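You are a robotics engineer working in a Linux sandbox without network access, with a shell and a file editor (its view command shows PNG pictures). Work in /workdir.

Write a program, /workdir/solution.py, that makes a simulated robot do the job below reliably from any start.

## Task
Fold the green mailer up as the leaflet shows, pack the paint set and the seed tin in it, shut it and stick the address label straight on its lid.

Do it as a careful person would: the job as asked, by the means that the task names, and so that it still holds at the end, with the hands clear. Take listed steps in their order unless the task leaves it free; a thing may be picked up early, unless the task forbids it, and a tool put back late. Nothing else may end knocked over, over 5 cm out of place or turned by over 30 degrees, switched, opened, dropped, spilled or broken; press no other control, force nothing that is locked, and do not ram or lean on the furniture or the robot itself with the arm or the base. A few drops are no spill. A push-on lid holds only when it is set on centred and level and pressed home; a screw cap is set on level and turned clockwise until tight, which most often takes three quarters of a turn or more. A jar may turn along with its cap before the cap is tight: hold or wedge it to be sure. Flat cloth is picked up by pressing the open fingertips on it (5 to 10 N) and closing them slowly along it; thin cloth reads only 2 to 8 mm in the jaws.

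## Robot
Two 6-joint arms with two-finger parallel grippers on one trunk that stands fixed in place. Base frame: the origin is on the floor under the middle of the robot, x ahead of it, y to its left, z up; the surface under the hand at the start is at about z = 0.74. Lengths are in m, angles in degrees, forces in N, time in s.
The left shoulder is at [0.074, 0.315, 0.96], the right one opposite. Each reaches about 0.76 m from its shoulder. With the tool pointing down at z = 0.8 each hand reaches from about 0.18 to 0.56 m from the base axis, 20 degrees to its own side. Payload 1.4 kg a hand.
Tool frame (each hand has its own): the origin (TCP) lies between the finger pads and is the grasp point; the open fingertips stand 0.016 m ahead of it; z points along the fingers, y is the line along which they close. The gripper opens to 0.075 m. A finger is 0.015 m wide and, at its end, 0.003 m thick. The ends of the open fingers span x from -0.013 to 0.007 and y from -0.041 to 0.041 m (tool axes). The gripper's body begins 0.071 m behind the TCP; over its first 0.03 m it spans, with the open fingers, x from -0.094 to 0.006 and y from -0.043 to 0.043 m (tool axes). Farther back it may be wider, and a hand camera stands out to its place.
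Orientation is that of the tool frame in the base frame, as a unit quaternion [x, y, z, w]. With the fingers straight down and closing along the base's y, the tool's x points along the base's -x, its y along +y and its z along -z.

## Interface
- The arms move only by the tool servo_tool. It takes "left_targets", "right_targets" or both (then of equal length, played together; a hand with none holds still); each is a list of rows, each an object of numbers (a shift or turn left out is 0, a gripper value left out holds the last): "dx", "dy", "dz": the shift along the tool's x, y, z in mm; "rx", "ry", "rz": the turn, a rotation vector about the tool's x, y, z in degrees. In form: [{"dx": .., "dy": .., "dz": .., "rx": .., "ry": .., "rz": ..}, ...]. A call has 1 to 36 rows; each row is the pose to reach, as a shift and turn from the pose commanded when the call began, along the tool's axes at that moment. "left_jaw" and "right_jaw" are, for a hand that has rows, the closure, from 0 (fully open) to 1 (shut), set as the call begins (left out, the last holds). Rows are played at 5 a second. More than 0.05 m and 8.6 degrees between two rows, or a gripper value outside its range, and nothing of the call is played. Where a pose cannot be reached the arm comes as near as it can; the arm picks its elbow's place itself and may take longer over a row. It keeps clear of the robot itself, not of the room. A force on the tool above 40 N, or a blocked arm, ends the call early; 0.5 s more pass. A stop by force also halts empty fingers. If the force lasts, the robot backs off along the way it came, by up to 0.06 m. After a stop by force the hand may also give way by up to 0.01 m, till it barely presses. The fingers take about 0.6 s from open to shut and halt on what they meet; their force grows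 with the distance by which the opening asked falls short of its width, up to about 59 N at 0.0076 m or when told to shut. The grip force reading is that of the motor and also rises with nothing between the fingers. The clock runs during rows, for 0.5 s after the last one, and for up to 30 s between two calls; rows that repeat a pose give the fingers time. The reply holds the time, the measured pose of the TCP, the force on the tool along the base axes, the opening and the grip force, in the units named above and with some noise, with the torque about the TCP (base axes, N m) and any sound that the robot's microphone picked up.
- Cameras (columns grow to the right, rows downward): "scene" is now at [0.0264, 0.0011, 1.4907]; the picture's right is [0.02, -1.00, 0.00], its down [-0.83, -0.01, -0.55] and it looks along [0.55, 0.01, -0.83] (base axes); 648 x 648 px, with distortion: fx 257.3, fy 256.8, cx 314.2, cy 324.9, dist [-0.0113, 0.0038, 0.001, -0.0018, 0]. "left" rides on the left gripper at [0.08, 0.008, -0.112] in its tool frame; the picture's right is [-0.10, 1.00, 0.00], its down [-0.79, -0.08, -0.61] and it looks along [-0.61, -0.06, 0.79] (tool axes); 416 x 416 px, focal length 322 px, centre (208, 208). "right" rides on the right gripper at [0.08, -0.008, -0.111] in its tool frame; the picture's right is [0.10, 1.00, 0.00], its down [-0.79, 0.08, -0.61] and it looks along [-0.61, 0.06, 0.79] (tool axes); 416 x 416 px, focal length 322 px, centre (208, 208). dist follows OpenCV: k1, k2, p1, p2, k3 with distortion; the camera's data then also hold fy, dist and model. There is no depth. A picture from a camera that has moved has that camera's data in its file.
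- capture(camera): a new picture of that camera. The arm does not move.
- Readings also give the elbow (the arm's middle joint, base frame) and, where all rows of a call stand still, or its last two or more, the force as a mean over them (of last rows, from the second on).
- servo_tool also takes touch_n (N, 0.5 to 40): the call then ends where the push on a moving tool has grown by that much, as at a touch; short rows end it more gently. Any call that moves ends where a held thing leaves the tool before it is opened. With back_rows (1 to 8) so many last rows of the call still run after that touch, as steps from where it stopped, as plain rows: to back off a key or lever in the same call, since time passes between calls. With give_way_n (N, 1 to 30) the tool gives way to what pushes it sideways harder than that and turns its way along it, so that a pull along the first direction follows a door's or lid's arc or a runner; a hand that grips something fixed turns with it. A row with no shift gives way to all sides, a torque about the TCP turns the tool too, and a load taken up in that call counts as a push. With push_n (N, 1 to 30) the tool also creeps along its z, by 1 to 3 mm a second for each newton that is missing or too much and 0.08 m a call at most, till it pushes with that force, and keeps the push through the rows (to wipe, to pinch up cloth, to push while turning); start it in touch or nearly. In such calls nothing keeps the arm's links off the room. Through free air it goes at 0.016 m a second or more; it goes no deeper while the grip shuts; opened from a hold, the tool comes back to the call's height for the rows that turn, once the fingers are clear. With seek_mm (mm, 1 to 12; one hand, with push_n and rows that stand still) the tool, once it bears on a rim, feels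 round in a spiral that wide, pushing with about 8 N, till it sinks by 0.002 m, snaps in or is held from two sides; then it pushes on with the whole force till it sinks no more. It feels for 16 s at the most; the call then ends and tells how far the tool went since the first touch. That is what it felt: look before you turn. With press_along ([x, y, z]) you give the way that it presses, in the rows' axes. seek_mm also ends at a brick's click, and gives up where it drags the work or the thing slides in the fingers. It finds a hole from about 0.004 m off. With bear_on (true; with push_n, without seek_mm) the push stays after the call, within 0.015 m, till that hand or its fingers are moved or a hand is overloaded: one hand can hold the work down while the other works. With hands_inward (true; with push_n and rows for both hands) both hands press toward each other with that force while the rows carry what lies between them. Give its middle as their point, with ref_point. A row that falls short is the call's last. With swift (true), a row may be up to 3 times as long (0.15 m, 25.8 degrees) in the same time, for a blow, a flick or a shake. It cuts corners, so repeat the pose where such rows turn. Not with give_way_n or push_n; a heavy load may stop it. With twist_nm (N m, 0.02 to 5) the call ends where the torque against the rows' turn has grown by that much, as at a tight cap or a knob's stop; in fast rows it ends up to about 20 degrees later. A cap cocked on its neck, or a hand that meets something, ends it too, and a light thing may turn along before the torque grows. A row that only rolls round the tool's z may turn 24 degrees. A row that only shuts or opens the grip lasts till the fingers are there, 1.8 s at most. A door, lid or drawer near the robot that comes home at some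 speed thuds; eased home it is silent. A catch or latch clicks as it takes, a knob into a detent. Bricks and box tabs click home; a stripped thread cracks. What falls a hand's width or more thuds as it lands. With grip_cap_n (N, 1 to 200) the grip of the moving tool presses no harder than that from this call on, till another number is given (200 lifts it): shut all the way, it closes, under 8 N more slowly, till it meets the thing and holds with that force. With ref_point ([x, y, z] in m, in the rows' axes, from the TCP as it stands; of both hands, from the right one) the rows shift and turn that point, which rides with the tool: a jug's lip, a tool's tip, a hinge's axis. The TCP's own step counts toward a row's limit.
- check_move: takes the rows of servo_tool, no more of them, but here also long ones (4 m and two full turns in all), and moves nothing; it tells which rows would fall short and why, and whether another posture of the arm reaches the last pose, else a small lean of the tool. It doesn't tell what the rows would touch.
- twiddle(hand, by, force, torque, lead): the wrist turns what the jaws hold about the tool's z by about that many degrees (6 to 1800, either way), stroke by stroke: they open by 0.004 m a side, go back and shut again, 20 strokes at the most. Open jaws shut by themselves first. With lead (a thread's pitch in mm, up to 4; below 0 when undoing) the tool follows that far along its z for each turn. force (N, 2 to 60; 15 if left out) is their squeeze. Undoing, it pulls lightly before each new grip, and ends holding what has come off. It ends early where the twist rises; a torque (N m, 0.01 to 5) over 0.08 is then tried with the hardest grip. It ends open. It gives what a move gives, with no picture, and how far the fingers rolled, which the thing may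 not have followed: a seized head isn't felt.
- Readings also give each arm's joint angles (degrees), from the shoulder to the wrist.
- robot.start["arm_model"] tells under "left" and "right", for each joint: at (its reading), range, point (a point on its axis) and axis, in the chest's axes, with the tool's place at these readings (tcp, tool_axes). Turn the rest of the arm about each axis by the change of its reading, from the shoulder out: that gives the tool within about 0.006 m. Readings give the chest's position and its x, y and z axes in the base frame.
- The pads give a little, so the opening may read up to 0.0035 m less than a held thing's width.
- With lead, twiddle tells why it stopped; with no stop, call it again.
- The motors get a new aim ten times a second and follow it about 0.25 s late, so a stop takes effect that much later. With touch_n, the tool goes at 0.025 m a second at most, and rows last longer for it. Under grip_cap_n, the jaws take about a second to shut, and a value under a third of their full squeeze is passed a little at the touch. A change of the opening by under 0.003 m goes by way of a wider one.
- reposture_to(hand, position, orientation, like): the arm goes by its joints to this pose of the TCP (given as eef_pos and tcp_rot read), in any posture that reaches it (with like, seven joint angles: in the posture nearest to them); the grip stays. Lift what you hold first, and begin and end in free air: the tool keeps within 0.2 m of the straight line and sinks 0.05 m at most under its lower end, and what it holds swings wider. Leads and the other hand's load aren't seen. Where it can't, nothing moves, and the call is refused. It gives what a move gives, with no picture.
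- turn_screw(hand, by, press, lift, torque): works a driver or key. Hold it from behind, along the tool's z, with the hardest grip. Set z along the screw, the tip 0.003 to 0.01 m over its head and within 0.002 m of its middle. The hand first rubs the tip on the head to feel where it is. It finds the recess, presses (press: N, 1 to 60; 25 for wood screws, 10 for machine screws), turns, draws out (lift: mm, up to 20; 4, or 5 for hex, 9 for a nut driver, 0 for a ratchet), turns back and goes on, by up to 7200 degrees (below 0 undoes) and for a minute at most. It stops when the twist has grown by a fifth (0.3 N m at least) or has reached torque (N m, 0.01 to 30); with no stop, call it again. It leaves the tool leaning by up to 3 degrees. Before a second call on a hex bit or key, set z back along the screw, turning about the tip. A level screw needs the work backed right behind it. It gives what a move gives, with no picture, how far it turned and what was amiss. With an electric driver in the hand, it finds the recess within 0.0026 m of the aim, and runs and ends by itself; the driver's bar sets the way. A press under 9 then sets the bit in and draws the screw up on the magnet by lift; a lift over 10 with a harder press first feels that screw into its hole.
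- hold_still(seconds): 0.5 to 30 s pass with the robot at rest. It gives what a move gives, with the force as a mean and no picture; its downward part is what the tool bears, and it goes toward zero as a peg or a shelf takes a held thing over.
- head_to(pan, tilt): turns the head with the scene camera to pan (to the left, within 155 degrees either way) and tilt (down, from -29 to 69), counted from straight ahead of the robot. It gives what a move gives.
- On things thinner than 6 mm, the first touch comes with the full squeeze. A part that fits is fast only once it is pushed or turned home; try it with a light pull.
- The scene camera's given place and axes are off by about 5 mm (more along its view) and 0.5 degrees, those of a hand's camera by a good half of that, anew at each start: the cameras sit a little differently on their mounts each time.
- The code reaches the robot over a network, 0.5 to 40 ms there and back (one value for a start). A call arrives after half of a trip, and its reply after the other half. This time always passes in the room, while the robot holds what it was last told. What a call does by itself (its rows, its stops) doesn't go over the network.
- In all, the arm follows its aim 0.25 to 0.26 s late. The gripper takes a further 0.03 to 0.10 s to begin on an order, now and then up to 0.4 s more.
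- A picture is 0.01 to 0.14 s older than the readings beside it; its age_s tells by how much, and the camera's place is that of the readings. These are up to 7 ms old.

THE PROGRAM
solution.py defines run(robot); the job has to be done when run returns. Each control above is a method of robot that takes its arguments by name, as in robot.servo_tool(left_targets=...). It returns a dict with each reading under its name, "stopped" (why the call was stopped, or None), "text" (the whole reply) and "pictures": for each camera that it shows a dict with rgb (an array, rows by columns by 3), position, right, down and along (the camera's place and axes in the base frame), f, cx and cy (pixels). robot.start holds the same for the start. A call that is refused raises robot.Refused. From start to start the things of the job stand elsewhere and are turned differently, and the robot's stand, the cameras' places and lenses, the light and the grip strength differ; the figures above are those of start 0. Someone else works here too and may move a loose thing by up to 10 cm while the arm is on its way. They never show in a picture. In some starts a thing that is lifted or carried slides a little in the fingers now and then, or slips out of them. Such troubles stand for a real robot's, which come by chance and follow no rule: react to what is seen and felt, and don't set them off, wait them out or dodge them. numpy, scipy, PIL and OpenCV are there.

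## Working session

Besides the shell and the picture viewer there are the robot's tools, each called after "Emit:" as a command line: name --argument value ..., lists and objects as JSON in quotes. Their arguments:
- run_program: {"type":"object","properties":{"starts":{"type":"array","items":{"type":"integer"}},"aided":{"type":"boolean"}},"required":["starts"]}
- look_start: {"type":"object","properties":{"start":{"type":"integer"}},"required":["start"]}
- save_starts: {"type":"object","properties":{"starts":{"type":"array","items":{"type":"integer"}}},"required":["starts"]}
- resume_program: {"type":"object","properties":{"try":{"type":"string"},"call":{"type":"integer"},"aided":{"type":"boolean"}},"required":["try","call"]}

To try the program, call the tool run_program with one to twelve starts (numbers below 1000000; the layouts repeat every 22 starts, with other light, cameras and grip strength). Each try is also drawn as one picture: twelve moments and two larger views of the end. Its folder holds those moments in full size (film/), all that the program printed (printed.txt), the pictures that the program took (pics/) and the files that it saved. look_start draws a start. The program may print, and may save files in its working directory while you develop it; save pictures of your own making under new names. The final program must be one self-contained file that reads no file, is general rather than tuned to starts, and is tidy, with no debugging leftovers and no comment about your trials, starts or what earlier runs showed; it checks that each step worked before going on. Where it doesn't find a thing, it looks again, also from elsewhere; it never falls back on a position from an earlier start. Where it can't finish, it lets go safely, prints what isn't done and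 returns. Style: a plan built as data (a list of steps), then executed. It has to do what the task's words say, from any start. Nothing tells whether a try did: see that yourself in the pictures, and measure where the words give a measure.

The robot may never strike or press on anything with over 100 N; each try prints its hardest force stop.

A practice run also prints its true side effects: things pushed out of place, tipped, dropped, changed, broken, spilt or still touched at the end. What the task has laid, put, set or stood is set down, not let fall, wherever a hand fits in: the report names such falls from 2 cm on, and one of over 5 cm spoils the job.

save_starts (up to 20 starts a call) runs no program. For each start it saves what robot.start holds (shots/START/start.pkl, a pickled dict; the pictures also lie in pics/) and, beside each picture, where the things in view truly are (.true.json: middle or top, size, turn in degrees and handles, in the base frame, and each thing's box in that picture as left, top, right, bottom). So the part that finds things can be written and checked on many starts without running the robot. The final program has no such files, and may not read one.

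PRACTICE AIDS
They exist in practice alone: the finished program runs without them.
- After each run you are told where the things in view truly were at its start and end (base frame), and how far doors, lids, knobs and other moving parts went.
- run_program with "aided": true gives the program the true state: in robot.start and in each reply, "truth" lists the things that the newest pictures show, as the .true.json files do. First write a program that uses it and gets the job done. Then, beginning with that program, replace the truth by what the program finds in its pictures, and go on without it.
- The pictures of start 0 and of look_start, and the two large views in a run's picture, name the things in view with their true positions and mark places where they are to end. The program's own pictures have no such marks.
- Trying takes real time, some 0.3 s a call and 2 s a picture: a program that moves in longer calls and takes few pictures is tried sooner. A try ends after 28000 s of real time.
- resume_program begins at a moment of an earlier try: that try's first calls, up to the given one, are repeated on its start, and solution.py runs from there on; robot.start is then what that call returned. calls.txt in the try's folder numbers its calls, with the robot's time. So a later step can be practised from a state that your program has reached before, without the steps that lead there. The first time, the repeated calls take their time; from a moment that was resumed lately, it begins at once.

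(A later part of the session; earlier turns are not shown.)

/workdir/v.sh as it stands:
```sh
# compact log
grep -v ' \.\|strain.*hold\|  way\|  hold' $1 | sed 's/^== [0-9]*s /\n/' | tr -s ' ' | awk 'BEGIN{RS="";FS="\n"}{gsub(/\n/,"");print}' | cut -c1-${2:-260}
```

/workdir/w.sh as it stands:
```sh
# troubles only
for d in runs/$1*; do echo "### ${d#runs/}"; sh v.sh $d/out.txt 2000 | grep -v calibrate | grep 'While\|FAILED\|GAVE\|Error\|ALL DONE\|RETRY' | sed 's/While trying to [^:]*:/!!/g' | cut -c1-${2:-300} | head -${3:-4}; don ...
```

Emit:
run_program --starts '[0,1,4,7,10,11,12,15,16,18,19,21]' --aided true

```text
start 0: the program ran to its end; ended at 1741 s after 1252 calls; force stops 1, the hardest at 40 N; side effects: none; picture: runs/078_start0/film.png
truly, at the start (base frame, m): green mailer middle [0.427, 0.067, 0.741], turned -109.0 degrees; paint set middle [0.625, 0.467, 0.758], turned 64.0 degrees; green mailer inside top [0.431, 0.066, 0.743], turned -109.0 degrees; seed tin middle [0.706, 0.428, 0.758], turned 64.0 degrees; address label middle [0.431, -0.278, 0.815], turned -85.0 degrees; green mailer right front ear middle [0.308, -0.013, 0.741], turned to -0.0 degrees (shut 90.0, open 0.0); green mailer right wall top middle [0.375, -0.084, 0.741], turned to 0.0 degrees (shut 90.0, open 0.0); green mailer right outer wall middle [0.386, -0.051, 0.741], turned to -0.0 degrees (shut 90.0, open 0.0); green mailer right inner wall middle [0.364, -0.116, 0.741], turned to 0.0 degrees (shut 90.0, open 0.0); green mailer front wall middle [0.344, 0.096, 0.741], turned to 0.0 degrees (shut 90.0, open 0.0); green mailer right back ear middle [0.471, -0.07, 0.741], turned to 0.0 degrees (shut 90.0, open 0.0); green mailer back wall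 middle [0.51, 0.039, 0.741], turned to -0.0 degrees (shut 90.0, open 0.0); green mailer left front ear middle [0.382, 0.204, 0.741], turned to -0.0 degrees (shut 90.0, open 0.0); green mailer right lid wing middle [0.558, -0.089, 0.741], turned to 0.0 degrees (shut 90.0, open 0.0); green mailer left outer wall middle [0.468, 0.185, 0.741], turned to -0.0 degrees (shut 90.0, open 0.0); label feeder middle [0.475, -0.275, 0.777], turned -85.0 degrees
truly, at the end (base frame, m): green mailer middle [0.42, 0.1, 0.741], turned -86.0 degrees; paint set middle [0.625, 0.467, 0.758], turned 64.0 degrees; green mailer inside top [0.424, 0.1, 0.743], turned -86.0 degrees; seed tin middle [0.706, 0.428, 0.758], turned 64.0 degrees; address label middle [0.431, -0.278, 0.815], turned -85.0 degrees; green mailer left wall top middle [0.41, 0.23, 0.795], turned to 48.8 degrees (shut 90.0, open 0.0); green mailer left inner wall middle [0.412, 0.199, 0.806], turned to 64.2 degrees (shut 90.0, open 0.0); label feeder middle [0.475, -0.275, 0.777], turned -85.0 degrees; green mailer left lid wing middle [0.477, 0.209, 0.86], turned to 19.3 degrees (shut 90.0, open 0.0); green mailer left outer wall middle [0.411, 0.212, 0.767], turned to 53.3 degrees (shut 90.0, open 0.0); green mailer left front ear middle [0.378, 0.186, 0.774], turned to 91.9 degrees (shut 90.0, open 0.0)
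truly, parts that move: green mailer right front ear turns from 90 (shut) to 0 (open) degrees: -0 at the start, -12.5 to 148.9 on the way, 88.3 at the end; green mailer right wall top turns from 90 (shut) to 0 (open) degrees: 0 at the start, -7.3 to 72 on the way, 14 at the end; green mailer right outer wall turns from 90 (shut) to 0 (open) degrees: -0 at the start, -0.1 to 92 on the way, 51.3 at the end; green mailer right inner wall turns from 90 (shut) to 0 (open) degrees: 0 at the start, -0.1 to 127.3 on the way, 74.8 at the end; green mailer front wall turns from 90 (shut) to 0 (open) degrees: 0 at the start, 0 to 140.9 on the way, 84.4 at the end; green mailer right back ear turns from 90 (shut) to 0 (open) degrees: 0 at the start, -10.2 to 140.5 on the way, 83.8 at the end; green mailer back wall turns from 90 (shut) to 0 (open) degrees: -0 at the start, -0 to 141 on the way, 82.6 at the end; green mailer left front ear turns from 90 (shut) to 0 (open) degrees: -0 at the start, -12.5 to 153.7 on the way, 91.9 at the end

start 1: the program ran to its end; ended at 1806 s after 1198 calls; force stops 0; side effects: none; picture: runs/078_start1/film.png
truly, at the start (base frame, m): green mailer middle [0.535, 0.043, 0.741], turned 44.0 degrees; paint set middle [0.404, 0.361, 0.758], turned 140.0 degrees; green mailer inside top [0.533, 0.046, 0.743], turned 44.0 degrees; seed tin middle [0.463, 0.43, 0.758], turned 140.0 degrees; address label middle [0.437, -0.235, 0.815], turned -120.0 degrees; green mailer tuck flap middle [0.358, 0.229, 0.741], turned to -0.0 degrees (shut 90.0, open 0.0); green mailer lid middle [0.415, 0.169, 0.741], turned to -0.0 degrees (shut 90.0, open 0.0); green mailer left lid wing middle [0.339, 0.097, 0.741], turned to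 0.0 degrees (shut 90.0, open 0.0); green mailer right lid wing middle [0.491, 0.242, 0.741], turned to 0.0 degrees (shut 90.0, open 0.0); gift board middle [0.435, 0.398, 0.744], turned 140.0 degrees; label feeder middle [0.476, -0.258, 0.777], turned -120.0 degrees; green mailer back wall middle [0.475, 0.106, 0.741], turned to -0.0 degrees (shut 90.0, open 0.0); green mailer left back ear middle [0.392, 0.026, 0.741], turned to 0.0 degrees (shut 90.0, open 0.0); green mailer right back ear middle [0.559, 0.185, 0.741], turned to 0.0 degrees (shut 90.0, open 0.0); green mailer left outer wall middle [0.445, -0.044, 0.741], turned to -0.0 degrees (shut 90.0, open 0.0); green mailer left wall top middle [0.42, -0.068, 0.741], turned to 0.0 degrees (shut 90.0, open 0.0)
truly, at the end (base frame, m): green mailer middle [0.41, 0.04, 0.741], turned -83.0 degrees; paint set middle [0.404, 0.361, 0.758], turned 140.0 degrees; green mailer inside top [0.414, 0.04, 0.743], turned -83.0 degrees; seed tin middle [0.463, 0.43, 0.758], turned 140.0 degrees; address label middle [0.437, -0.236, 0.815], turned -119.0 degrees; gift board middle [0.435, 0.398, 0.744], turned 140.0 degrees
truly, parts that move: green mailer tuck flap turns from 90 (shut) to 0 (open) degrees: -0 at the start, -0 to 0.1 on the way, 0 at the end; green mailer lid turns from 90 (shut) to 0 (open) degrees: -0 at the start, -1.1 to 15 on the way, -0.7 at the end; green mailer left lid wing turns from 90 (shut) to 0 (open) degrees: 0 at the start, 0 to 53.2 on the way, 26.1 at the end; green mailer right lid wing turns from 90 (shut) to 0 (open) degrees: 0 at the start, 0 to 0.8 on the way, 0.6 at the end; green mailer back wall turns from 90 (shut) to 0 (open) degrees: -0 at the start, -0.1 to 141.4 on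 the way, 83.1 at the end; green mailer left back ear turns from 90 (shut) to 0 (open) degrees: 0 at the start, -11.1 to 138.2 on the way, 89.3 at the end; green mailer right back ear turns from 90 (shut) to 0 (open) degrees: 0 at the start, -11.1 to 146.7 on the way, 83.6 at the end; green mailer left outer wall turns from 90 (shut) to 0 (open) degrees: -0 at the start, -0.2 to 95.1 on the way, 54.1 at the end

start 4: the program ran to its end; ended at 1545 s after 1073 calls; force stops 0; side effects: none; picture: runs/078_start4/film.png
truly, at the start (base frame, m): green mailer middle [0.466, 0.093, 0.741], turned 154.0 degrees; paint set middle [0.386, 0.536, 0.758], turned -17.0 degrees; green mailer inside top [0.465, 0.089, 0.743], turned 154.0 degrees; seed tin middle [0.359, 0.45, 0.758], turned -17.0 degrees; address label middle [0.391, -0.255, 0.815], turned -100.0 degrees; green mailer right lid wing middle [0.295, -0.018, 0.741], turned to 0.0 degrees (shut 90.0, open 0.0); green mailer right back ear middle [0.325, 0.065, 0.741], turned to 0.0 degrees (shut 90.0, open 0.0); green mailer right front ear middle [0.401, 0.221, 0.741], turned to -0.0 degrees (shut 90.0, open 0.0); green mailer right inner wall middle [0.292, 0.178, 0.741], turned to 0.0 degrees (shut 90.0, open 0.0); green mailer lid middle [0.39, -0.064, 0.741], turned to -0.0 degrees (shut 90.0, open 0.0); green mailer right wall top middle [0.323, 0.163, 0.741], turned to 0.0 degrees (shut 90.0, open 0.0); green mailer right outer wall middle [0.354, 0.148, 0.741], turned to -0.0 degrees (shut 90.0, open 0.0); green mailer tuck flap middle [0.354, -0.138, 0.741], turned to -0.0 degrees (shut 90.0, open 0.0); green mailer back wall middle [0.428, 0.014, 0.741], turned to -0.0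 degrees (shut 90.0, open 0.0); gift board middle [0.372, 0.49, 0.744], turned -17.0 degrees; green mailer front wall middle [0.505, 0.172, 0.741], turned to 0.0 degrees (shut 90.0, open 0.0)
truly, at the end (base frame, m): green mailer middle [0.307, 0.104, 0.797], turned -84.0 degrees; paint set middle [0.386, 0.536, 0.758], turned -17.0 degrees; green mailer inside top [0.309, 0.105, 0.794], turned -84.0 degrees; seed tin middle [0.359, 0.45, 0.758], turned -17.0 degrees; address label middle [0.391, -0.255, 0.815], turned -99.0 degrees; gift board middle [0.372, 0.49, 0.744], turned -17.0 degrees; green mailer left wall top middle [0.346, 0.24, 0.806], turned to 28.0 degrees (shut 90.0, open 0.0); green mailer left outer wall middle [0.32, 0.219, 0.802], turned to 53.9 degrees (shut 90.0, open 0.0); green mailer left front ear middle [0.323, 0.198, 0.837], turned to 87.2 degrees (shut 90.0, open 0.0); green mailer left inner wall middle [0.361, 0.213, 0.808], turned to 81.1 degrees (shut 90.0, open 0.0); label feeder middle [0.436, -0.263, 0.777], turned -99.0 degrees; green mailer left lid wing middle [0.422, 0.222, 0.749], turned to 18.3 degrees (shut 90.0, open 0.0)
truly, parts that move: green mailer right lid wing turns from 90 (shut) to 0 (open) degrees: 0 at the start, 0 to 1.2 on the way, 1.2 at the end; green mailer right back ear turns from 90 (shut) to 0 (open) degrees: 0 at the start, -11.6 to 147.3 on the way, 80.9 at the end; green mailer right front ear turns from 90 (shut) to 0 (open) degrees: -0 at the start, -8.8 to 143.7 on the way, 73 at the end; green mailer right inner wall turns from 90 (shut) to 0 (open) degrees: 0 at the start, -0.2 to 33.3 on the way, 15 at the end; green mailer lid turns from 90 (shut) to 0 (open) degrees: -0 at the start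, -0.7 to 13.4 on the way, 0.4 at the end; green mailer right wall top turns from 90 (shut) to 0 (open) degrees: 0 at the start, -2.7 to 15.6 on the way, 3.8 at the end; green mailer right outer wall turns from 90 (shut) to 0 (open) degrees: -0 at the start, -0.1 to 16.4 on the way, 0.6 at the end; green mailer tuck flap turns from 90 (shut) to 0 (open) degrees: -0 at the start, -0 to 0.1 on the way, 0 at the end

start 7: the program ran to its end; ended at 1504 s after 1058 calls; force stops 3, the hardest at 40 N; side effects: none; picture: runs/078_start7/film.png
truly, at the start (base frame, m): green mailer middle [0.519, 0.123, 0.741], turned 151.0 degrees; green mailer inside top [0.518, 0.119, 0.743], turned 151.0 degrees; seed tin middle [0.704, 0.423, 0.758], turned 70.0 degrees; green mailer right lid wing middle [0.342, 0.021, 0.741], turned to 0.0 degrees (shut 90.0, open 0.0); green mailer right inner wall middle [0.35, 0.217, 0.741], turned to 0.0 degrees (shut 90.0, open 0.0); green mailer right back ear middle [0.377, 0.103, 0.741], turned to 0.0 degrees (shut 90.0, open 0.0); green mailer right wall top middle [0.38, 0.2, 0.741], turned to 0.0 degrees (shut 90.0, open 0.0); green mailer tuck flap middle [0.394, -0.102, 0.741], turned to -0.0 degrees (shut 90.0, open 0.0); green mailer lid middle [0.435, -0.03, 0.741], turned to -0.0 degrees (shut 90.0, open 0.0); green mailer right outer wall middle [0.41, 0.184, 0.741], turned to -0.0 degrees (shut 90.0, open 0.0); green mailer right front ear middle [0.461, 0.254, 0.741], turned to -0.0 degrees (shut 90.0, open 0.0); green mailer back wall middle [0.477, 0.046, 0.741], turned to -0.0 degrees (shut 90.0, open 0.0); green mailer left lid wing middle [0.526, -0.081, 0.741], turned to 0.0 degrees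 (shut 90.0, open 0.0); green mailer front wall middle [0.562, 0.199, 0.741], turned to 0.0 degrees (shut 90.0, open 0.0); green mailer left back ear middle [0.578, -0.009, 0.741], turned to 0.0 degrees (shut 90.0, open 0.0); label feeder middle [0.521, -0.273, 0.777], turned -108.0 degrees
truly, at the end (base frame, m): green mailer middle [0.413, -0.018, 0.741], turned -96.0 degrees; paint set middle [0.62, 0.454, 0.758], turned 70.0 degrees; green mailer inside top [0.417, -0.019, 0.743], turned -96.0 degrees; seed tin middle [0.704, 0.423, 0.758], turned 70.0 degrees; address label middle [0.479, -0.26, 0.815], turned -108.0 degrees
truly, parts that move: green mailer right lid wing turns from 90 (shut) to 0 (open) degrees: 0 at the start, 0 to 0.2 on the way, 0.1 at the end; green mailer right inner wall turns from 90 (shut) to 0 (open) degrees: 0 at the start, -0.1 to 42.7 on the way, 19.2 at the end; green mailer right back ear turns from 90 (shut) to 0 (open) degrees: 0 at the start, -10.1 to 145.8 on the way, 87.1 at the end; green mailer right wall top turns from 90 (shut) to 0 (open) degrees: 0 at the start, -4 to 14.8 on the way, 0.1 at the end; green mailer tuck flap turns from 90 (shut) to 0 (open) degrees: -0 at the start, -0 to 0.1 on the way, 0 at the end; green mailer lid turns from 90 (shut) to 0 (open) degrees: -0 at the start, -0.7 to 14.6 on the way, -0.6 at the end; green mailer right outer wall turns from 90 (shut) to 0 (open) degrees: -0 at the start, -0 to 4.1 on the way, 0.4 at the end; green mailer right front ear turns from 90 (shut) to 0 (open) degrees: -0 at the start, -11.5 to 148.3 on the way, 88.6 at the end

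start 10: the program ran to its end; ended at 1485 s after 987 calls; force stops 0; side effects: none; picture: runs/078_start10/film.png
truly, at the start (base frame, m): green mailer middle [0.39, -0.076, 0.741], turned -81.0 degrees; paint set middle [0.596, 0.186, 0.758], turned -95.0 degrees; green mailer inside top [0.394, -0.076, 0.743], turned -81.0 degrees; seed tin middle [0.507, 0.194, 0.758], turned -95.0 degrees; address label middle [0.379, -0.408, 0.815], turned -80.0 degrees; green mailer right front ear middle [0.322, -0.203, 0.741], turned to -0.0 degrees (shut 90.0, open 0.0); green mailer right outer wall middle [0.409, -0.2, 0.741], turned to -0.0 degrees (shut 90.0, open 0.0); green mailer right wall top middle [0.415, -0.234, 0.741], turned to 0.0 degrees (shut 90.0, open 0.0); green mailer right inner wall middle [0.42, -0.268, 0.741], turned to 0.0 degrees (shut 90.0, open 0.0); green mailer front wall middle [0.304, -0.09, 0.741], turned to 0.0 degrees (shut 90.0, open 0.0); green mailer right back ear middle [0.493, -0.177, 0.741], turned to 0.0 degrees (shut 90.0, open 0.0); label feeder middle [0.424, -0.4, 0.777], turned -80.0 degrees; green mailer back wall middle [0.477, -0.063, 0.741], turned to -0.0 degrees (shut 90.0, open 0.0); green mailer left front ear middle [0.287, 0.024, 0.741], turned to -0.0 degrees (shut 90.0, open 0.0); green mailer right lid wing middle [0.579, -0.154, 0.741], turned to 0.0 degrees (shut 90.0, open 0.0); green mailer left outer wall middle [0.371, 0.047, 0.741], turned to -0.0 degrees (shut 90.0, open 0.0)
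truly, at the end (base frame, m): green mailer middle [0.385, 0.029, 0.741], turned -88.0 degrees; paint set middle [0.596, 0.186, 0.758], turned -95.0 degrees; green mailer inside top [0.389, 0.03, 0.743], turned -88.0 degrees; seed tin middle [0.507, 0.194, 0.758], turned -95.0 degrees; address label middle [0.379, -0.408, 0.815], turned -80.0 degrees; label feeder middle [0.424, -0.4, 0.777], turned -80.0 degrees
truly, parts that move: green mailer right front ear turns from 90 (shut) to 0 (open) degrees: -0 at the start, -11.2 to 166.5 on the way, 100 at the end; green mailer right outer wall turns from 90 (shut) to 0 (open) degrees: -0 at the start, -0.1 to 90.5 on the way, 51.4 at the end; green mailer right wall top turns from 90 (shut) to 0 (open) degrees: 0 at the start, -30.6 to 87.3 on the way, -1.1 at the end; green mailer right inner wall turns from 90 (shut) to 0 (open) degrees: 0 at the start, -0.4 to 149.1 on the way, 89.4 at the end; green mailer front wall turns from 90 (shut) to 0 (open) degrees: 0 at the start, 0 to 140.3 on the way, 91.2 at the end; green mailer right back ear turns from 90 (shut) to 0 (open) degrees: 0 at the start, -10.3 to 166.6 on the way, 100.1 at the end; green mailer back wall turns from 90 (shut) to 0 (open) degrees: -0 at the start, -0 to 141.1 on the way, 91.2 at the end; green mailer left front ear turns from 90 (shut) to 0 (open) degrees: -0 at the start, -11.2 to 141.6 on the way, 89.5 at the end

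start 11: the program ran to its end; ended at 1521 s after 1025 calls; force stops 0; side effects: none; picture: runs/078_start11/film.png
truly, at the start (base frame, m): green mailer middle [0.482, 0.034, 0.741], turned -64.0 degrees; paint set middle [0.725, 0.391, 0.758], turned -86.0 degrees; green mailer inside top [0.486, 0.036, 0.743], turned -64.0 degrees; seed tin middle [0.636, 0.385, 0.758], turned -86.0 degrees; green mailer front wall middle [0.403, -0.004, 0.741], turned to 0.0 degrees (shut 90.0, open 0.0); green mailer left front ear middle [0.355, 0.1, 0.741], turned to -0.0 degrees (shut 90.0, open 0.0); green mailer right front ear middle [0.454, -0.107, 0.741], turned to -0.0 degrees (shut 90.0, open 0.0); green mailer left outer wall middle [0.429, 0.147, 0.741], turned to -0.0 degrees (shut 90.0, open 0.0); green mailer right outer wall middle [0.536, -0.079, 0.741], turned to -0.0 degrees (shut 90.0, open 0.0); green mailer left wall top middle [0.413, 0.178, 0.741], turned to 0.0 degrees (shut 90.0, open 0.0); green mailer right wall top middle [0.551, -0.11, 0.741], turned to 0.0 degrees (shut 90.0, open 0.0); green mailer left inner wall middle [0.399, 0.209, 0.741], turned to 0.0 degrees (shut 90.0, open 0.0); green mailer right inner wall middle [0.566, -0.141, 0.741], turned to 0.0 degrees (shut 90.0, open 0.0); green mailer back wall middle [0.562, 0.072, 0.741], turned to -0.0 degrees (shut 90.0, open 0.0); green mailer left back ear middle [0.511, 0.175, 0.741], turned to 0.0 degrees (shut 90.0, open 0.0); green mailer right back ear middle [0.61, -0.032, 0.741], turned to 0.0 degrees (shut 90.0, open 0.0)
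truly, at the end (base frame, m): green mailer middle [0.438, -0.013, 0.741], turned -93.0 degrees; paint set middle [0.725, 0.391, 0.758], turned -86.0 degrees; green mailer inside top [0.442, -0.013, 0.743], turned -93.0 degrees; seed tin middle [0.457, -0.049, 0.752], turned -98.0 degrees; address label middle [0.471, -0.363, 0.815], turned -80.0 degrees; label feeder middle [0.515, -0.355, 0.777], turned -80.0 degrees
truly, parts that move: green mailer front wall turns from 90 (shut) to 0 (open) degrees: 0 at the start, 0 to 143 on the way, 87.6 at the end; green mailer left front ear turns from 90 (shut) to 0 (open) degrees: -0 at the start, -18.3 to 152.2 on the way, 89.5 at the end; green mailer right front ear turns from 90 (shut) to 0 (open) degrees: -0 at the start, -18.3 to 148.3 on the way, 89.5 at the end; green mailer left outer wall turns from 90 (shut) to 0 (open) degrees: -0 at the start, -0 to 94.7 on the way, 89.5 at the end; green mailer right outer wall turns from 90 (shut) to 0 (open) degrees: -0 at the start, -0 to 90.4 on the way, 89.5 at the end; green mailer left wall top turns from 90 (shut) to 0 (open) degrees: 0 at the start, -1.9 to 98.6 on the way, 90 at the end; green mailer right wall top turns from 90 (shut) to 0 (open) degrees: 0 at the start, -0.5 to 98.4 on the way, 90 at the end; green mailer left inner wall turns from 90 (shut) to 0 (open) degrees: 0 at the start, -0.2 to 105 on the way, 89.3 at the end

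start 12: the program ran to its end; ended at 1355 s after 927 calls; force stops 0; side effects: none; picture: runs/078_start12/film.png
truly, at the start (base frame, m): green mailer middle [0.458, -0.105, 0.741], turned -105.0 degrees; paint set middle [0.491, 0.331, 0.758], turned 38.0 degrees; green mailer inside top [0.462, -0.106, 0.743], turned -105.0 degrees; seed tin middle [0.546, 0.26, 0.758], turned 38.0 degrees; address label middle [0.543, -0.415, 0.815], turned -82.0 degrees; green mailer right front ear middle [0.344, -0.193, 0.741], turned to -0.0 degrees (shut 90.0, open 0.0); green mailer right outer wall middle [0.425, -0.226, 0.741], turned to -0.0 degrees (shut 90.0, open 0.0); green mailer right wall top middle [0.416, -0.259, 0.741], turned to 0.0 degrees (shut 90.0, open 0.0); green mailer left front ear middle [0.404, 0.029, 0.741], turned to -0.0 degrees (shut 90.0, open 0.0); green mailer right inner wall middle [0.407, -0.292, 0.741], turned to 0.0 degrees (shut 90.0, open 0.0); green mailer front wall middle [0.373, -0.082, 0.741], turned to 0.0 degrees (shut 90.0, open 0.0); green mailer right back ear middle [0.512, -0.239, 0.741], turned to 0.0 degrees (shut 90.0, open 0.0); green mailer left wall top middle [0.5, 0.049, 0.741], turned to 0.0 degrees (shut 90.0, open 0.0); green mailer left outer wall middle [0.491, 0.016, 0.741], turned to -0.0 degrees (shut 90.0, open 0.0); green mailer left inner wall middle [0.509, 0.082, 0.741], turned to 0.0 degrees (shut 90.0, open 0.0); green mailer back wall middle [0.543, -0.128, 0.741], turned to -0.0 degrees (shut 90.0, open 0.0)
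truly, at the end (base frame, m): green mailer middle [0.434, -0.077, 0.741], turned -94.0 degrees; paint set middle [0.491, 0.331, 0.758], turned 38.0 degrees; green mailer inside top [0.438, -0.078, 0.743], turned -94.0 degrees; seed tin middle [0.546, 0.26, 0.758], turned 38.0 degrees; address label middle [0.543, -0.415, 0.815], turned -82.0 degrees; green mailer right inner wall middle [0.42, -0.268, 0.756], turned to 16.4 degrees (shut 90.0, open 0.0); green mailer right wall top middle [0.422, -0.237, 0.743], turned to 6.9 degrees (shut 90.0, open 0.0)
truly, parts that move: green mailer right front ear turns from 90 (shut) to 0 (open) degrees: -0 at the start, -12.6 to 145 on the way, 86.6 at the end; green mailer right outer wall turns from 90 (shut) to 0 (open) degrees: -0 at the start, -0 to 5.9 on the way, 0.7 at the end; green mailer right wall top turns from 90 (shut) to 0 (open) degrees: 0 at the start, -0.6 to 20.2 on the way, 6.9 at the end; green mailer left front ear turns from 90 (shut) to 0 (open) degrees: -0 at the start, -12.6 to 143.3 on the way, 93.4 at the end; green mailer right inner wall turns from 90 (shut) to 0 (open) degrees: 0 at the start, -0.6 to 37 on the way, 16.4 at the end; green mailer front wall turns from 90 (shut) to 0 (open) degrees: 0 at the start, 0 to 141 on the way, 85.4 at the end; green mailer right back ear turns from 90 (shut) to 0 (open) degrees: 0 at the start, -10.8 to 132.3 on the way, 77.4 at the end; green mailer left wall top turns from 90 (shut) to 0 (open) degrees: 0 at the start, -2.6 to 99.1 on the way, 50.8 at the end

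start 15: the program ran to its end; ended at 1640 s after 1125 calls; force stops 0; side effects: none; picture: runs/078_start15/film.png
truly, at the start (base frame, m): green mailer middle [0.373, 0.099, 0.741], turned -111.0 degrees; paint set middle [0.433, 0.456, 0.758], turned -75.0 degrees; green mailer inside top [0.376, 0.098, 0.743], turned -111.0 degrees; seed tin middle [0.346, 0.431, 0.758], turned -75.0 degrees; address label middle [0.405, -0.289, 0.815], turned -69.0 degrees; green mailer right wall top middle [0.315, -0.05, 0.741], turned to 0.0 degrees (shut 90.0, open 0.0); green mailer right inner wall middle [0.303, -0.082, 0.741], turned to 0.0 degrees (shut 90.0, open 0.0); green mailer right outer wall middle [0.328, -0.017, 0.741], turned to -0.0 degrees (shut 90.0, open 0.0); green mailer right front ear middle [0.251, 0.023, 0.741], turned to -0.0 degrees (shut 90.0, open 0.0); green mailer left front ear middle [0.333, 0.238, 0.741], turned to -0.0 degrees (shut 90.0, open 0.0); green mailer right back ear middle [0.412, -0.039, 0.741], turned to 0.0 degrees (shut 90.0, open 0.0); green mailer front wall middle [0.291, 0.131, 0.741], turned to 0.0 degrees (shut 90.0, open 0.0); green mailer left outer wall middle [0.417, 0.216, 0.741], turned to -0.0 degrees (shut 90.0, open 0.0); green mailer left wall top middle [0.43, 0.249, 0.741], turned to 0.0 degrees (shut 90.0, open 0.0); green mailer left inner wall middle [0.442, 0.281, 0.741], turned to 0.0 degrees (shut 90.0, open 0.0); green mailer back wall middle [0.455, 0.068, 0.741], turned to -0.0 degrees (shut 90.0, open 0.0)
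truly, at the end (base frame, m): green mailer middle [0.413, 0.026, 0.741], turned -107.0 degrees; paint set middle [0.433, 0.456, 0.758], turned -75.0 degrees; green mailer inside top [0.417, 0.025, 0.743], turned -107.0 degrees; seed tin middle [0.346, 0.431, 0.758], turned -75.0 degrees; address label middle [0.406, -0.289, 0.815], turned -69.0 degrees; gift board middle [0.387, 0.443, 0.744], turned -75.0 degrees; label feeder middle [0.447, -0.273, 0.777], turned -69.0 degrees
truly, parts that move: green mailer right wall top turns from 90 (shut) to 0 (open) degrees: 0 at the start, -31.1 to 88 on the way, 30.7 at the end; green mailer right inner wall turns from 90 (shut) to 0 (open) degrees: 0 at the start, 0 to 138.6 on the way, 77.3 at the end; green mailer right outer wall turns from 90 (shut) to 0 (open) degrees: -0 at the start, -0.1 to 91.1 on the way, 52 at the end; green mailer right front ear turns from 90 (shut) to 0 (open) degrees: -0 at the start, -13 to 151.5 on the way, 90.6 at the end; green mailer left front ear turns from 90 (shut) to 0 (open) degrees: -0 at the start, -13 to 146.6 on the way, 89.5 at the end; green mailer right back ear turns from 90 (shut) to 0 (open) degrees: 0 at the start, -11.3 to 137.9 on the way, 83.7 at the end; green mailer front wall turns from 90 (shut) to 0 (open) degrees: 0 at the start, 0 to 141.2 on the way, 85.6 at the end; green mailer left outer wall turns from 90 (shut) to 0 (open) degrees: -0 at the start, -0.1 to 102.6 on the way, 89.6 at the end

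start 16: the program ran to its end; ended at 2172 s after 1503 calls; force stops 0; side effects: none; picture: runs/078_start16/film.png
truly, at the start (base frame, m): green mailer middle [0.44, 0.021, 0.741], turned -94.0 degrees; paint set middle [0.459, 0.448, 0.758], turned 6.0 degrees; green mailer inside top [0.444, 0.021, 0.743], turned -94.0 degrees; seed tin middle [0.468, 0.358, 0.758], turned 6.0 degrees; address label middle [0.467, -0.293, 0.815], turned -100.0 degrees; green mailer left front ear middle [0.36, 0.141, 0.741], turned to -0.0 degrees (shut 90.0, open 0.0); green mailer left wall top middle [0.45, 0.181, 0.741], turned to 0.0 degrees (shut 90.0, open 0.0); green mailer left inner wall middle [0.452, 0.215, 0.741], turned to 0.0 degrees (shut 90.0, open 0.0); green mailer left outer wall middle [0.447, 0.146, 0.741], turned to -0.0 degrees (shut 90.0, open 0.0); green mailer front wall middle [0.352, 0.026, 0.741], turned to 0.0 degrees (shut 90.0, open 0.0); green mailer left back ear middle [0.533, 0.13, 0.741], turned to 0.0 degrees (shut 90.0, open 0.0); label feeder middle [0.511, -0.301, 0.777], turned -100.0 degrees; gift board middle [0.464, 0.4, 0.744], turned 6.0 degrees; green mailer back wall middle [0.528, 0.016, 0.741], turned to -0.0 degrees (shut 90.0, open 0.0); green mailer right inner wall middle [0.428, -0.173, 0.741], turned to 0.0 degrees (shut 90.0, open 0.0); green mailer right front ear middle [0.346, -0.088, 0.741], turned to -0.0 degrees (shut 90.0, open 0.0)
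truly, at the end (base frame, m): green mailer middle [0.417, -0.009, 0.741], turned -109.0 degrees; address label middle [0.414, -0.03, 0.804], turned -109.0 degrees; gift board middle [0.464, 0.4, 0.744], turned 6.0 degrees; label feeder middle [0.511, -0.301, 0.777], turned -99.0 degrees
truly, parts that move: green mailer left front ear turns from 90 (shut) to 0 (open) degrees: -0 at the start, -11.5 to 143.1 on the way, 89.5 at the end; green mailer left wall top turns from 90 (shut) to 0 (open) degrees: 0 at the start, -3.3 to 98.9 on the way, 90.1 at the end; green mailer left inner wall turns from 90 (shut) to 0 (open) degrees: 0 at the start, -0.1 to 104.5 on the way, 89.3 at the end; green mailer left outer wall turns from 90 (shut) to 0 (open) degrees: -0 at the start, -0.1 to 95 on the way, 89.5 at the end; green mailer front wall turns from 90 (shut) to 0 (open) degrees: 0 at the start, 0 to 140.5 on the way, 85.7 at the end; green mailer left back ear turns from 90 (shut) to 0 (open) degrees: 0 at the start, -1.1 to 144.1 on the way, 89.5 at the end; green mailer back wall turns from 90 (shut) to 0 (open) degrees: -0 at the start, -0.1 to 141.6 on the way, 84.2 at the end; green mailer right inner wall turns from 90 (shut) to 0 (open) degrees: 0 at the start, -0.1 to 109.2 on the way, 88.7 at the end

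start 18: the program ran to its end; ended at 461 s after 287 calls; force stops 0; side effects: none; picture: runs/078_start18/film.png
truly, at the start (base frame, m): green mailer middle [0.375, 0.092, 0.741], turned -50.0 degrees; paint set middle [0.404, 0.481, 0.758], turned 122.0 degrees; green mailer inside top [0.378, 0.094, 0.743], turned -50.0 degrees; seed tin middle [0.481, 0.528, 0.758], turned 122.0 degrees; address label middle [0.395, -0.237, 0.815], turned -90.0 degrees; label feeder middle [0.44, -0.236, 0.777], turned -90.0 degrees; yellow painting shirt middle [0.639, -0.38, 0.772], its own corners (two of the hem, then the upper outer ends) [[0.555, -0.39, 0.742], [0.625, -0.376, 0.741], [0.684, -0.478, 0.741], [0.579, -0.306, 0.741]], the middle of its top edge [0.726, -0.406, 0.742], 21% lying open; gift board middle [0.445, 0.506, 0.744], turned 122.0 degrees; green mailer right front ear middle [0.383, -0.052, 0.741], turned to -0.0 degrees (shut 90.0, open 0.0); green mailer left inner wall middle [0.251, 0.241, 0.741], turned to 0.0 degrees (shut 90.0, open 0.0); green mailer right inner wall middle [0.5, -0.057, 0.741], turned to 0.0 degrees (shut 90.0, open 0.0); green mailer left wall top middle [0.273, 0.214, 0.741], turned to 0.0 degrees (shut 90.0, open 0.0); green mailer right wall top middle [0.478, -0.031, 0.741], turned to 0.0 degrees (shut 90.0, open 0.0); green mailer left back ear middle [0.368, 0.236, 0.741], turned to 0.0 degrees (shut 90.0, open 0.0); green mailer right outer wall middle [0.456, -0.004, 0.741], turned to -0.0 degrees (shut 90.0, open 0.0)
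truly, at the end (base frame, m): green mailer middle [0.336, 0.085, 0.742], turned -79.0 degrees; paint set middle [0.404, 0.481, 0.758], turned 122.0 degrees; green mailer inside top [0.34, 0.086, 0.743], turned -79.0 degrees; seed tin middle [0.481, 0.528, 0.758], turned 122.0 degrees; address label middle [0.395, -0.237, 0.815], turned -90.0 degrees; gift board middle [0.445, 0.506, 0.744], turned 122.0 degrees; green mailer left inner wall middle [0.299, 0.275, 0.742], turned to 0.2 degrees (shut 90.0, open 0.0); green mailer left wall top middle [0.305, 0.242, 0.742], turned to -0.2 degrees (shut 90.0, open 0.0); green mailer left outer wall middle [0.312, 0.208, 0.742], turned to 0.0 degrees (shut 90.0, open 0.0); green mailer left front ear middle [0.229, 0.181, 0.742], turned to 0.0 degrees (shut 90.0, open 0.0); label feeder middle [0.44, -0.236, 0.777], turned -90.0 degrees; green mailer left back ear middle [0.399, 0.214, 0.742], turned to 0.1 degrees (shut 90.0, open 0.0)
truly, parts that move: green mailer right front ear turns from 90 (shut) to 0 (open) degrees: -0 at the start, -0 to -0 on the way, 0 at the end; green mailer left inner wall turns from 90 (shut) to 0 (open) degrees: 0 at the start, 0 to 0.2 on the way, 0.2 at the end; green mailer right inner wall turns from 90 (shut) to 0 (open) degrees: 0 at the start, 0 to 0.2 on the way, 0.2 at the end; green mailer left wall top turns from 90 (shut) to 0 (open) degrees: 0 at the start, -0.2 to 0 on the way, -0.2 at the end; green mailer right wall top turns from 90 (shut) to 0 (open) degrees: 0 at the start, -0.2 to 0 on the way, -0.2 at the end; green mailer left back ear turns from 90 (shut) to 0 (open) degrees: 0 at the start, 0 to 0.1 on the way, 0.1 at the end; green mailer right outer wall turns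 from 90 (shut) to 0 (open) degrees: -0 at the start, -0.1 to -0 on the way, 0 at the end; green mailer left lid wing turns from 90 (shut) to 0 (open) degrees: 0 at the start, 0 to 62.8 on the way, 32.4 at the end

start 19: the program ran to its end; ended at 1383 s after 914 calls; force stops 0; side effects: none; picture: runs/078_start19/film.png
truly, at the start (base frame, m): green mailer middle [0.351, 0.001, 0.741], turned -114.0 degrees; paint set middle [0.589, 0.349, 0.758], turned -50.0 degrees; green mailer inside top [0.355, -0.001, 0.743], turned -114.0 degrees; seed tin middle [0.52, 0.291, 0.758], turned -50.0 degrees; address label middle [0.389, -0.39, 0.815], turned -83.0 degrees; green mailer right outer wall middle [0.301, -0.114, 0.741], turned to -0.0 degrees (shut 90.0, open 0.0); green mailer right wall top middle [0.287, -0.146, 0.741], turned to 0.0 degrees (shut 90.0, open 0.0); green mailer right back ear middle [0.384, -0.139, 0.741], turned to 0.0 degrees (shut 90.0, open 0.0); green mailer right front ear middle [0.226, -0.07, 0.741], turned to -0.0 degrees (shut 90.0, open 0.0); green mailer right inner wall middle [0.273, -0.177, 0.741], turned to 0.0 degrees (shut 90.0, open 0.0); green mailer back wall middle [0.432, -0.035, 0.741], turned to -0.0 degrees (shut 90.0, open 0.0); green mailer front wall middle [0.271, 0.036, 0.741], turned to 0.0 degrees (shut 90.0, open 0.0); green mailer right lid wing middle [0.469, -0.166, 0.741], turned to 0.0 degrees (shut 90.0, open 0.0); green mailer lid middle [0.511, -0.069, 0.741], turned to -0.0 degrees (shut 90.0, open 0.0); green mailer left outer wall middle [0.401, 0.115, 0.741], turned to -0.0 degrees (shut 90.0, open 0.0); green mailer left back ear middle [0.476, 0.071, 0.741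], turned to 0.0 degrees (shut 90.0, open 0.0)
truly, at the end (base frame, m): green mailer middle [0.419, -0.085, 0.741], turned -88.0 degrees; paint set middle [0.589, 0.349, 0.758], turned -50.0 degrees; green mailer inside top [0.423, -0.085, 0.743], turned -88.0 degrees; seed tin middle [0.52, 0.291, 0.758], turned -50.0 degrees; address label middle [0.389, -0.39, 0.815], turned -83.0 degrees; label feeder middle [0.433, -0.384, 0.777], turned -83.0 degrees; green mailer right inner wall middle [0.425, -0.277, 0.753], turned to 17.2 degrees (shut 90.0, open 0.0)
truly, parts that move: green mailer right outer wall turns from 90 (shut) to 0 (open) degrees: -0 at the start, -0 to 3.2 on the way, 0 at the end; green mailer right wall top turns from 90 (shut) to 0 (open) degrees: 0 at the start, -2.2 to 15.6 on the way, 3.3 at the end; green mailer right back ear turns from 90 (shut) to 0 (open) degrees: 0 at the start, -10.4 to 145.1 on the way, 86.4 at the end; green mailer right front ear turns from 90 (shut) to 0 (open) degrees: -0 at the start, -9 to 148.1 on the way, 87.8 at the end; green mailer right inner wall turns from 90 (shut) to 0 (open) degrees: 0 at the start, -0.4 to 37.9 on the way, 17.2 at the end; green mailer back wall turns from 90 (shut) to 0 (open) degrees: -0 at the start, -0 to 141.1 on the way, 83 at the end; green mailer front wall turns from 90 (shut) to 0 (open) degrees: 0 at the start, 0 to 139.3 on the way, 82.4 at the end; green mailer right lid wing turns from 90 (shut) to 0 (open) degrees: 0 at the start, 0 to 0.2 on the way, 0.1 at the end

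start 21: the program ran to its end; ended at 1459 s after 981 calls; force stops 0; side effects: none; picture: runs/078_start21/film.png
truly, at the start (base frame, m): green mailer middle [0.428, 0.055, 0.741], turned -104.0 degrees; paint set middle [0.639, 0.312, 0.758], turned 2.0 degrees; green mailer inside top [0.432, 0.054, 0.743], turned -104.0 degrees; seed tin middle [0.642, 0.222, 0.758], turned 2.0 degrees; address label middle [0.459, -0.394, 0.815], turned -72.0 degrees; green mailer right front ear middle [0.316, -0.035, 0.741], turned to -0.0 degrees (shut 90.0, open 0.0); green mailer right wall top middle [0.39, -0.1, 0.741], turned to 0.0 degrees (shut 90.0, open 0.0); green mailer right inner wall middle [0.381, -0.133, 0.741], turned to 0.0 degrees (shut 90.0, open 0.0); green mailer right outer wall middle [0.398, -0.066, 0.741], turned to -0.0 degrees (shut 90.0, open 0.0); green mailer front wall middle [0.343, 0.076, 0.741], turned to 0.0 degrees (shut 90.0, open 0.0); green mailer right back ear middle [0.485, -0.077, 0.741], turned to 0.0 degrees (shut 90.0, open 0.0); green mailer back wall middle [0.514, 0.034, 0.741], turned to -0.0 degrees (shut 90.0, open 0.0); green mailer left front ear middle [0.372, 0.188, 0.741], turned to -0.0 degrees (shut 90.0, open 0.0); green mailer left inner wall middle [0.475, 0.244, 0.741], turned to 0.0 degrees (shut 90.0, open 0.0); green mailer right lid wing middle [0.572, -0.089, 0.741], turned to 0.0 degrees (shut 90.0, open 0.0); green mailer left wall top middle [0.466, 0.211, 0.741], turned to 0.0 degrees (shut 90.0, open 0.0)
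truly, at the end (base frame, m): green mailer middle [0.413, -0.077, 0.741], turned -92.0 degrees; paint set middle [0.639, 0.312, 0.758], turned 2.0 degrees; green mailer inside top [0.417, -0.077, 0.743], turned -92.0 degrees; seed tin middle [0.642, 0.222, 0.758], turned 2.0 degrees; address label middle [0.459, -0.394, 0.815], turned -72.0 degrees; label feeder middle [0.502, -0.38, 0.777], turned -72.0 degrees; green mailer right inner wall middle [0.405, -0.269, 0.752], turned to 16.9 degrees (shut 90.0, open 0.0); green mailer right wall top middle [0.406, -0.237, 0.742], turned to -0.1 degrees (shut 90.0, open 0.0)
truly, parts that move: green mailer right front ear turns from 90 (shut) to 0 (open) degrees: -0 at the start, -9.9 to 141.2 on the way, 84.2 at the end; green mailer right wall top turns from 90 (shut) to 0 (open) degrees: 0 at the start, -3.3 to 15 on the way, -0.1 at the end; green mailer right inner wall turns from 90 (shut) to 0 (open) degrees: 0 at the start, -0.4 to 38.6 on the way, 16.9 at the end; green mailer right outer wall turns from 90 (shut) to 0 (open) degrees: -0 at the start, -0.4 to 2.7 on the way, 0.8 at the end; green mailer front wall turns from 90 (shut) to 0 (open) degrees: 0 at the start, 0 to 139.7 on the way, 85.5 at the end; green mailer right back ear turns from 90 (shut) to 0 (open) degrees: 0 at the start, -8.3 to 144.5 on the way, 85.8 at the end; green mailer back wall turns from 90 (shut) to 0 (open) degrees: -0 at the start, -0 to 140.1 on the way, 84 at the end; green mailer left front ear turns from 90 (shut) to 0 (open) degrees: -0 at the start, -9.9 to 154.2 on the way, 99.2 at the end
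```

```bash
cd /workdir; sh w.sh 078 230 5
```

```text
### 078_start0
#759 seat_side left  FAILED
#771 seat_side left RETRY FAILED
#783 seat_side left RETRY FAILED
#795 seat_side left RETRY FAILEDGAVE UP click the left side's tabs home
#807 raise_side right  strain 3.4 -> slide 400 30 -100 (25s) tow [-51, -1] [126, -21] 5x -> 415 39 -101 (x+19) tow [-50, -1] [126, -21] 5x -> 402 32 -102 (x+19) (yaw-6) seen x=383 y=29 yaw=-96 F=85 B=80 Lbe=85 Lo=41 Li=116 Lw=23 |
### 078_start1
#601 fold_ear right back wall  strain 1.9 -> slide 380 50 -90 (68s) tow [-191, 0] [190, -1] 2x -> 382 50 -90 seen x=381 y=50 yaw=-90 | Li-6 seen B=66 | seen | FAILED
#652 fold_ear right back wall RETRY strain 1.1  seen B=71 Rbe=90 Ri=-7 | Li-5 Ri-7
#773 prise_side right  strain 0.3  seen y=63 | Ri-7 seen | Ri-7 FAILED
#812 prise_side right RETRY strain 0.2  seen y=75 Ri=12 | Ri-7
#910 roll_side left  strain 99.0 -> slide 400 50 -80  tow [-50, -1] [126, -21] 7x -> 401 49 -80 seen x=402 y=49 yaw=-80 Ro=-0 | Lt+11 seen F=83 B=83 Lt=80 Li=111 Ro=3 Ri=11 | Lfe+5 Ri-8 Lt+35 seen Lfe=90 Lt=32 | Ri-7 Lt-13 FAILED
### 078_start10
#786 roll_side right  strain 1.3  seen x=396 y=-5 Lw=24 Rt=80 Ri=107 | Rt+34 seen Ro=50 Rt=32 | Rt-14 FAILED
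#829 roll_side right RETRY strain 1.3  seen x=393 y=4 Lw=31 Rbe=-1 Ro=45 Rt=80 Ri=183 | Ro-7 Ri+88 Rt+74 seen Rbe=86 Rt=32 Ri=100 | Rt+26 FAILED
#875 roll_side right RETRY strain 1.3  seen x=389 y=18 B=90 Lw=27 Rfe=101 Rbe=100 Rt=80 Ri=92 | Ro-7 Rt+80 seen Rt=32 | Ri+5 Rt+32 FAILED
#923 roll_side right RETRY strain 1.3  seen x=384 y=30 yaw=-89 Rt=80 | Ro-7 Rt+81 seen Rt=32 | Rt+33 FAILEDGAVE UP roll the right side in
### 078_start11
#968 draw_nearer left paint set  FAILED
#980 draw_nearer left paint set RETRY FAILED
#990 draw_nearer left paint set RETRY FAILED
#1000 draw_nearer left paint set RETRY FAILEDGAVE UP bring the paint set within reach
### 078_start12
#668 roll_side left  strain 0.3  seen F=85 B=82 Lfe=97 Lbe=106 Lt=80 Li=111 | Lfe+11 Lbe+21 Lt+23 seen Lfe=91 Lt=32 Ri=27 | Lfe+5 Lbe+23 Lt-25 FAILED
#726 roll_side left RETRY strain 0.3  seen y=-43 lid=-1 Lfe=96 Lbe=110 Lt=80 Lw=29 Ri=20 | Lfe+11 Lbe+25 Lt+52 seen Lfe=92 Lbe=102 Lt=32 Ri=25 | Lfe+6 Lbe+18 FAILED
#784 roll_side left RETRY strain 0.3  stop 1231.7 stopped in row 3 (left hand): the held thing left the tool; the commanded pose is now the ['perform', 'roll_side'] stop 1236.8 stopped in row 3 (left hand): the held thing left the
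#852 roll_side left RETRY strain 0.3  seen x=437 y=-73 Lfe=95 Lbe=96 Lo=42 Lt=80 Li=181 | Lt+29 Rt-7 seen Lt=32 Li=177 | Lt-19 Rt-7 FAILEDGAVE UP roll the left side in
### 078_start15
#884 roll_side right  strain 1.3  seen y=1 Rfe=104 Rbe=101 Rt=80 Ri=117 | Rbe+19 Rt+32 seen Rfe=98 Rbe=30 Rt=32 | Rbe-52 Rt-16 FAILED
#943 roll_side right RETRY strain 1.4  seen y=12 F=89 B=86 Rbe=87 Ro=46 Rt=80 Ri=83 | Ro-6 Rt+76 seen Rfe=94 Rt=32 Ri=158 | Ro-6 Ri+76 Rt+28 FAILED
#990 roll_side right RETRY strain 1.3  seen y=15 Ro=50 Rt=80 Ri=111 | Rt+49 seen Rbe=83 Rt=32 | FAILED
#1049 roll_side right RETRY strain 1.3  seen x=413 y=23 F=84 Rfe=98 Rt=80 | Rt+49 seen Rfe=93 Rt=32 | FAILEDGAVE UP roll the right side in
### 078_start16
#469 fold_ear right back wall  strain 1.6 -> slide 400 -10 -95 (12s) tow [-190, -1] [190, 0] 2x -> 398 -13 -95 seen x=400 y=-12 yaw=-95 Ri=-0 | seen x=404 y=-7 yaw=-91 | seen | FAILED
#534 fold_ear right back wall RETRY strain 1.2 (12s) seen Rbe=85 |
#1076 fold_wing right  strain 0.6  seen x=398 y=-3 yaw=-101 B=91 Rw=23 | Lt-7 seen | Lt-7 FAILED
#1127 fold_wing right RETRY strain 1.2  seen Rw=95 | Lt-7
#1455 press_label  strain 0.0  seen | F+7 lid-8 tuck+6 Lt-6 Rt-7ALL DONE 2160 cpu 354
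### 078_start18
#100 prise_wing left  strain 3.0 -> slide 340 10 -100 (1s) tow [-36, 254] [190, 0] 3x -> 339 85 -79!! left hand would fall short: row 4, 5, 6 (row 4: the arm would meet the robot's body; short by 0.005 m and 1.0 degrees; no clear 
#182 crease_front left  strain 1.4 -> slide 390 70 -80 (8s)!! left hand would fall short: row 4, 5, 6 (row 4: the arm would meet the robot's body; short by 0.004 m and 1.0 degrees; no clear posture reaches the last pose from here;
#204 crease_front left  strain 1.4 -> slide 390 70 -80 (7s)!! left hand would fall short: row 4, 5, 6 (row 4: the arm would meet the robot's body; short by 0.004 m and 1.0 degrees; no clear posture reaches the last pose from here;
#226 crease_front left  strain 1.4 -> slide 390 70 -80 (7s)!! left hand would fall short: row 4, 5, 6 (row 4: the arm would meet the robot's body; short by 0.004 m and 1.0 degrees; no clear posture reaches the last pose from here;
#248 crease_front left  strain 1.4 -> slide 390 70 -80 (7s)!! left hand would fall short: row 4, 5, 6 (row 4: the arm would meet the robot's body; short by 0.005 m and 1.0 degrees; no clear posture reaches the last pose from here;
### 078_start19
#673 roll_side left  strain 0.3  seen y=-1 F=83 B=87 Lfe=96 Lbe=81 Lo=90 Lt=80 Li=131 Rfe=78 Rbe=80 | Lfe+7 Lt+17 seen Lfe=82 Lt=32 | Lfe-8 Lt-31 FAILED
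#731 roll_side left RETRY strain 0.5  stop 1227.3 stopped in row 2 (left hand): the held thing left the tool; the commanded pose is now the ['roll_side', 'follow'] stop 1228.3 stopped in row 2 (left hand): the held thing left the 
#784 roll_side left RETRY strain 0.6  seen x=402 F=84 B=81 Lfe=95 Lbe=101 Lt=80 Li=81 Rbe=85 | Lfe+10 Li-12 Lt+75 Lbe+14 seen Lfe=88 Lbe=88 Lt=32 Li=94 Rfe=82 | Lt+27 FAILED
#833 roll_side left RETRY strain 0.4  stop 1323.6 stopped in row 3 (left hand): the held thing left the tool; the commanded pose is now the ['roll_side', 'follow'] seen x=414 y=-80 Lfe=83 Lo=22 Lt=80 Rfe=87 Ri=24 | Lt+76 seen Lt=3
### 078_start21
#726 roll_side left  strain 0.3  seen F=84 B=82 Lfe=94 Lt=80 Li=118 Rbe=83 | Lfe+7 Lt+26 seen Lfe=99 Lbe=90 Lt=32 | Lfe+12 Lt-22 FAILED
#784 roll_side left RETRY strain 0.3  stop 1290.0 stopped in row 3 (left hand): the held thing left the tool; the commanded pose is now the ['roll_side', 'follow'] seen x=414 y=-67 Lfe=89 Lo=16 Lt=80 Ri=15 | Lt+23 seen Lo=20 Lt=32
#848 roll_side left RETRY strain 0.3  seen y=-76 Lfe=98 Lbe=98 Lo=42 Lt=80 Li=181 Ri=18 | seen Lt=32 Li=178 Rfe=86 Rbe=86 | Lt-44 FAILED
#906 roll_side left RETRY strain 0.3  seen y=-81 Lo=38 Lt=80 | seen x=411 Lt=32 | Lt-44 FAILEDGAVE UP roll the left side in
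### 078_start4
#623 prise_side left  strain 0.1  seen y=49 B=76 Li=10 Ri=-7 | Ri-6 seen | Ri-6 FAILED
#666 prise_side left RETRY strain 0.2  seen y=45 Li=28 |
#807 roll_side left  strain 99.0 -> slide 410 50 -85  tow [-50, -1] [126, -21] 7x -> 414 53 -87 seen x=414 yaw=-87 | Lt+31 stop 1343.3 stopped in row 2 (left hand): the held thing left the tool; the commanded pose is now the ['rol
#920 roll_side left RETRY strain 1.4  stop 1418.3 stopped in row 8 (left hand): the held thing left the tool; the commanded pose is now the ['roll_side', 'unpress'] seen y=42 Lfe=88 Lbe=82 Lo=47 Lt=80 Li=88 Rbe=86 | Lo-6 Lt+76 see
#974 roll_side left RETRY strain 1.2  seen x=370 y=121 B=111 lid=-23 tuck=18 Lfe=71 Lbe=61 Lo=85 Lt=80 Li=16 Lw=79 Rfe=25 Rbe=-6 Ro=73 Ri=29 Rw=21 | x+63 y+13 yaw-6 Lfe-16 Lo+31 Li-93 Lw+61 Rfe-48 Ro+72 Ri+10 Lt+52 Lbe-21 seen yaw
### 078_start7
#791 roll_side left  strain 99.0 -> slide 400 -10 -90  tow [-50, 0] [126, -21] 6x -> 400 -4 -92 seen x=403 y=-5 yaw=-92 | seen F=85 B=84 Lfe=96 Lt=80 Li=117 Rfe=85 | Lfe+8 Lt+25 seen Lfe=31 Lbe=33 Lo=88 Lt=32 Li=39 | Lfe-56 Lo+31 
#893 roll_side left RETRY strain 0.6  stop 1383.8 stopped in row 9 (left hand): the held thing left the tool; the commanded pose is now the ['roll_side', 'unpress'] seen x=407 y=-13 lid=-3 Lfe=94 Lbe=87 Lo=51 Lt=80 Li=95 | tuck+5 
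#945 roll_side left RETRY strain 0.6  stop 1413.3 stopped in row 18 (left hand): the force on the tool passed its limit at 40 N (the reading ['roll_side', 'travel'] stop 1415.7 stopped in row 4 (left hand): the force on the tool p
#981 roll_side left RETRY strain 0.6  seen x=412 y=-21 yaw=-96 B=83 Lo=52 Lt=80 Li=102 | Lfe+6 Lo-5 Lt+62 seen F=84 Lt=32 | Lt+14 FAILEDGAVE UP roll the left side in
```

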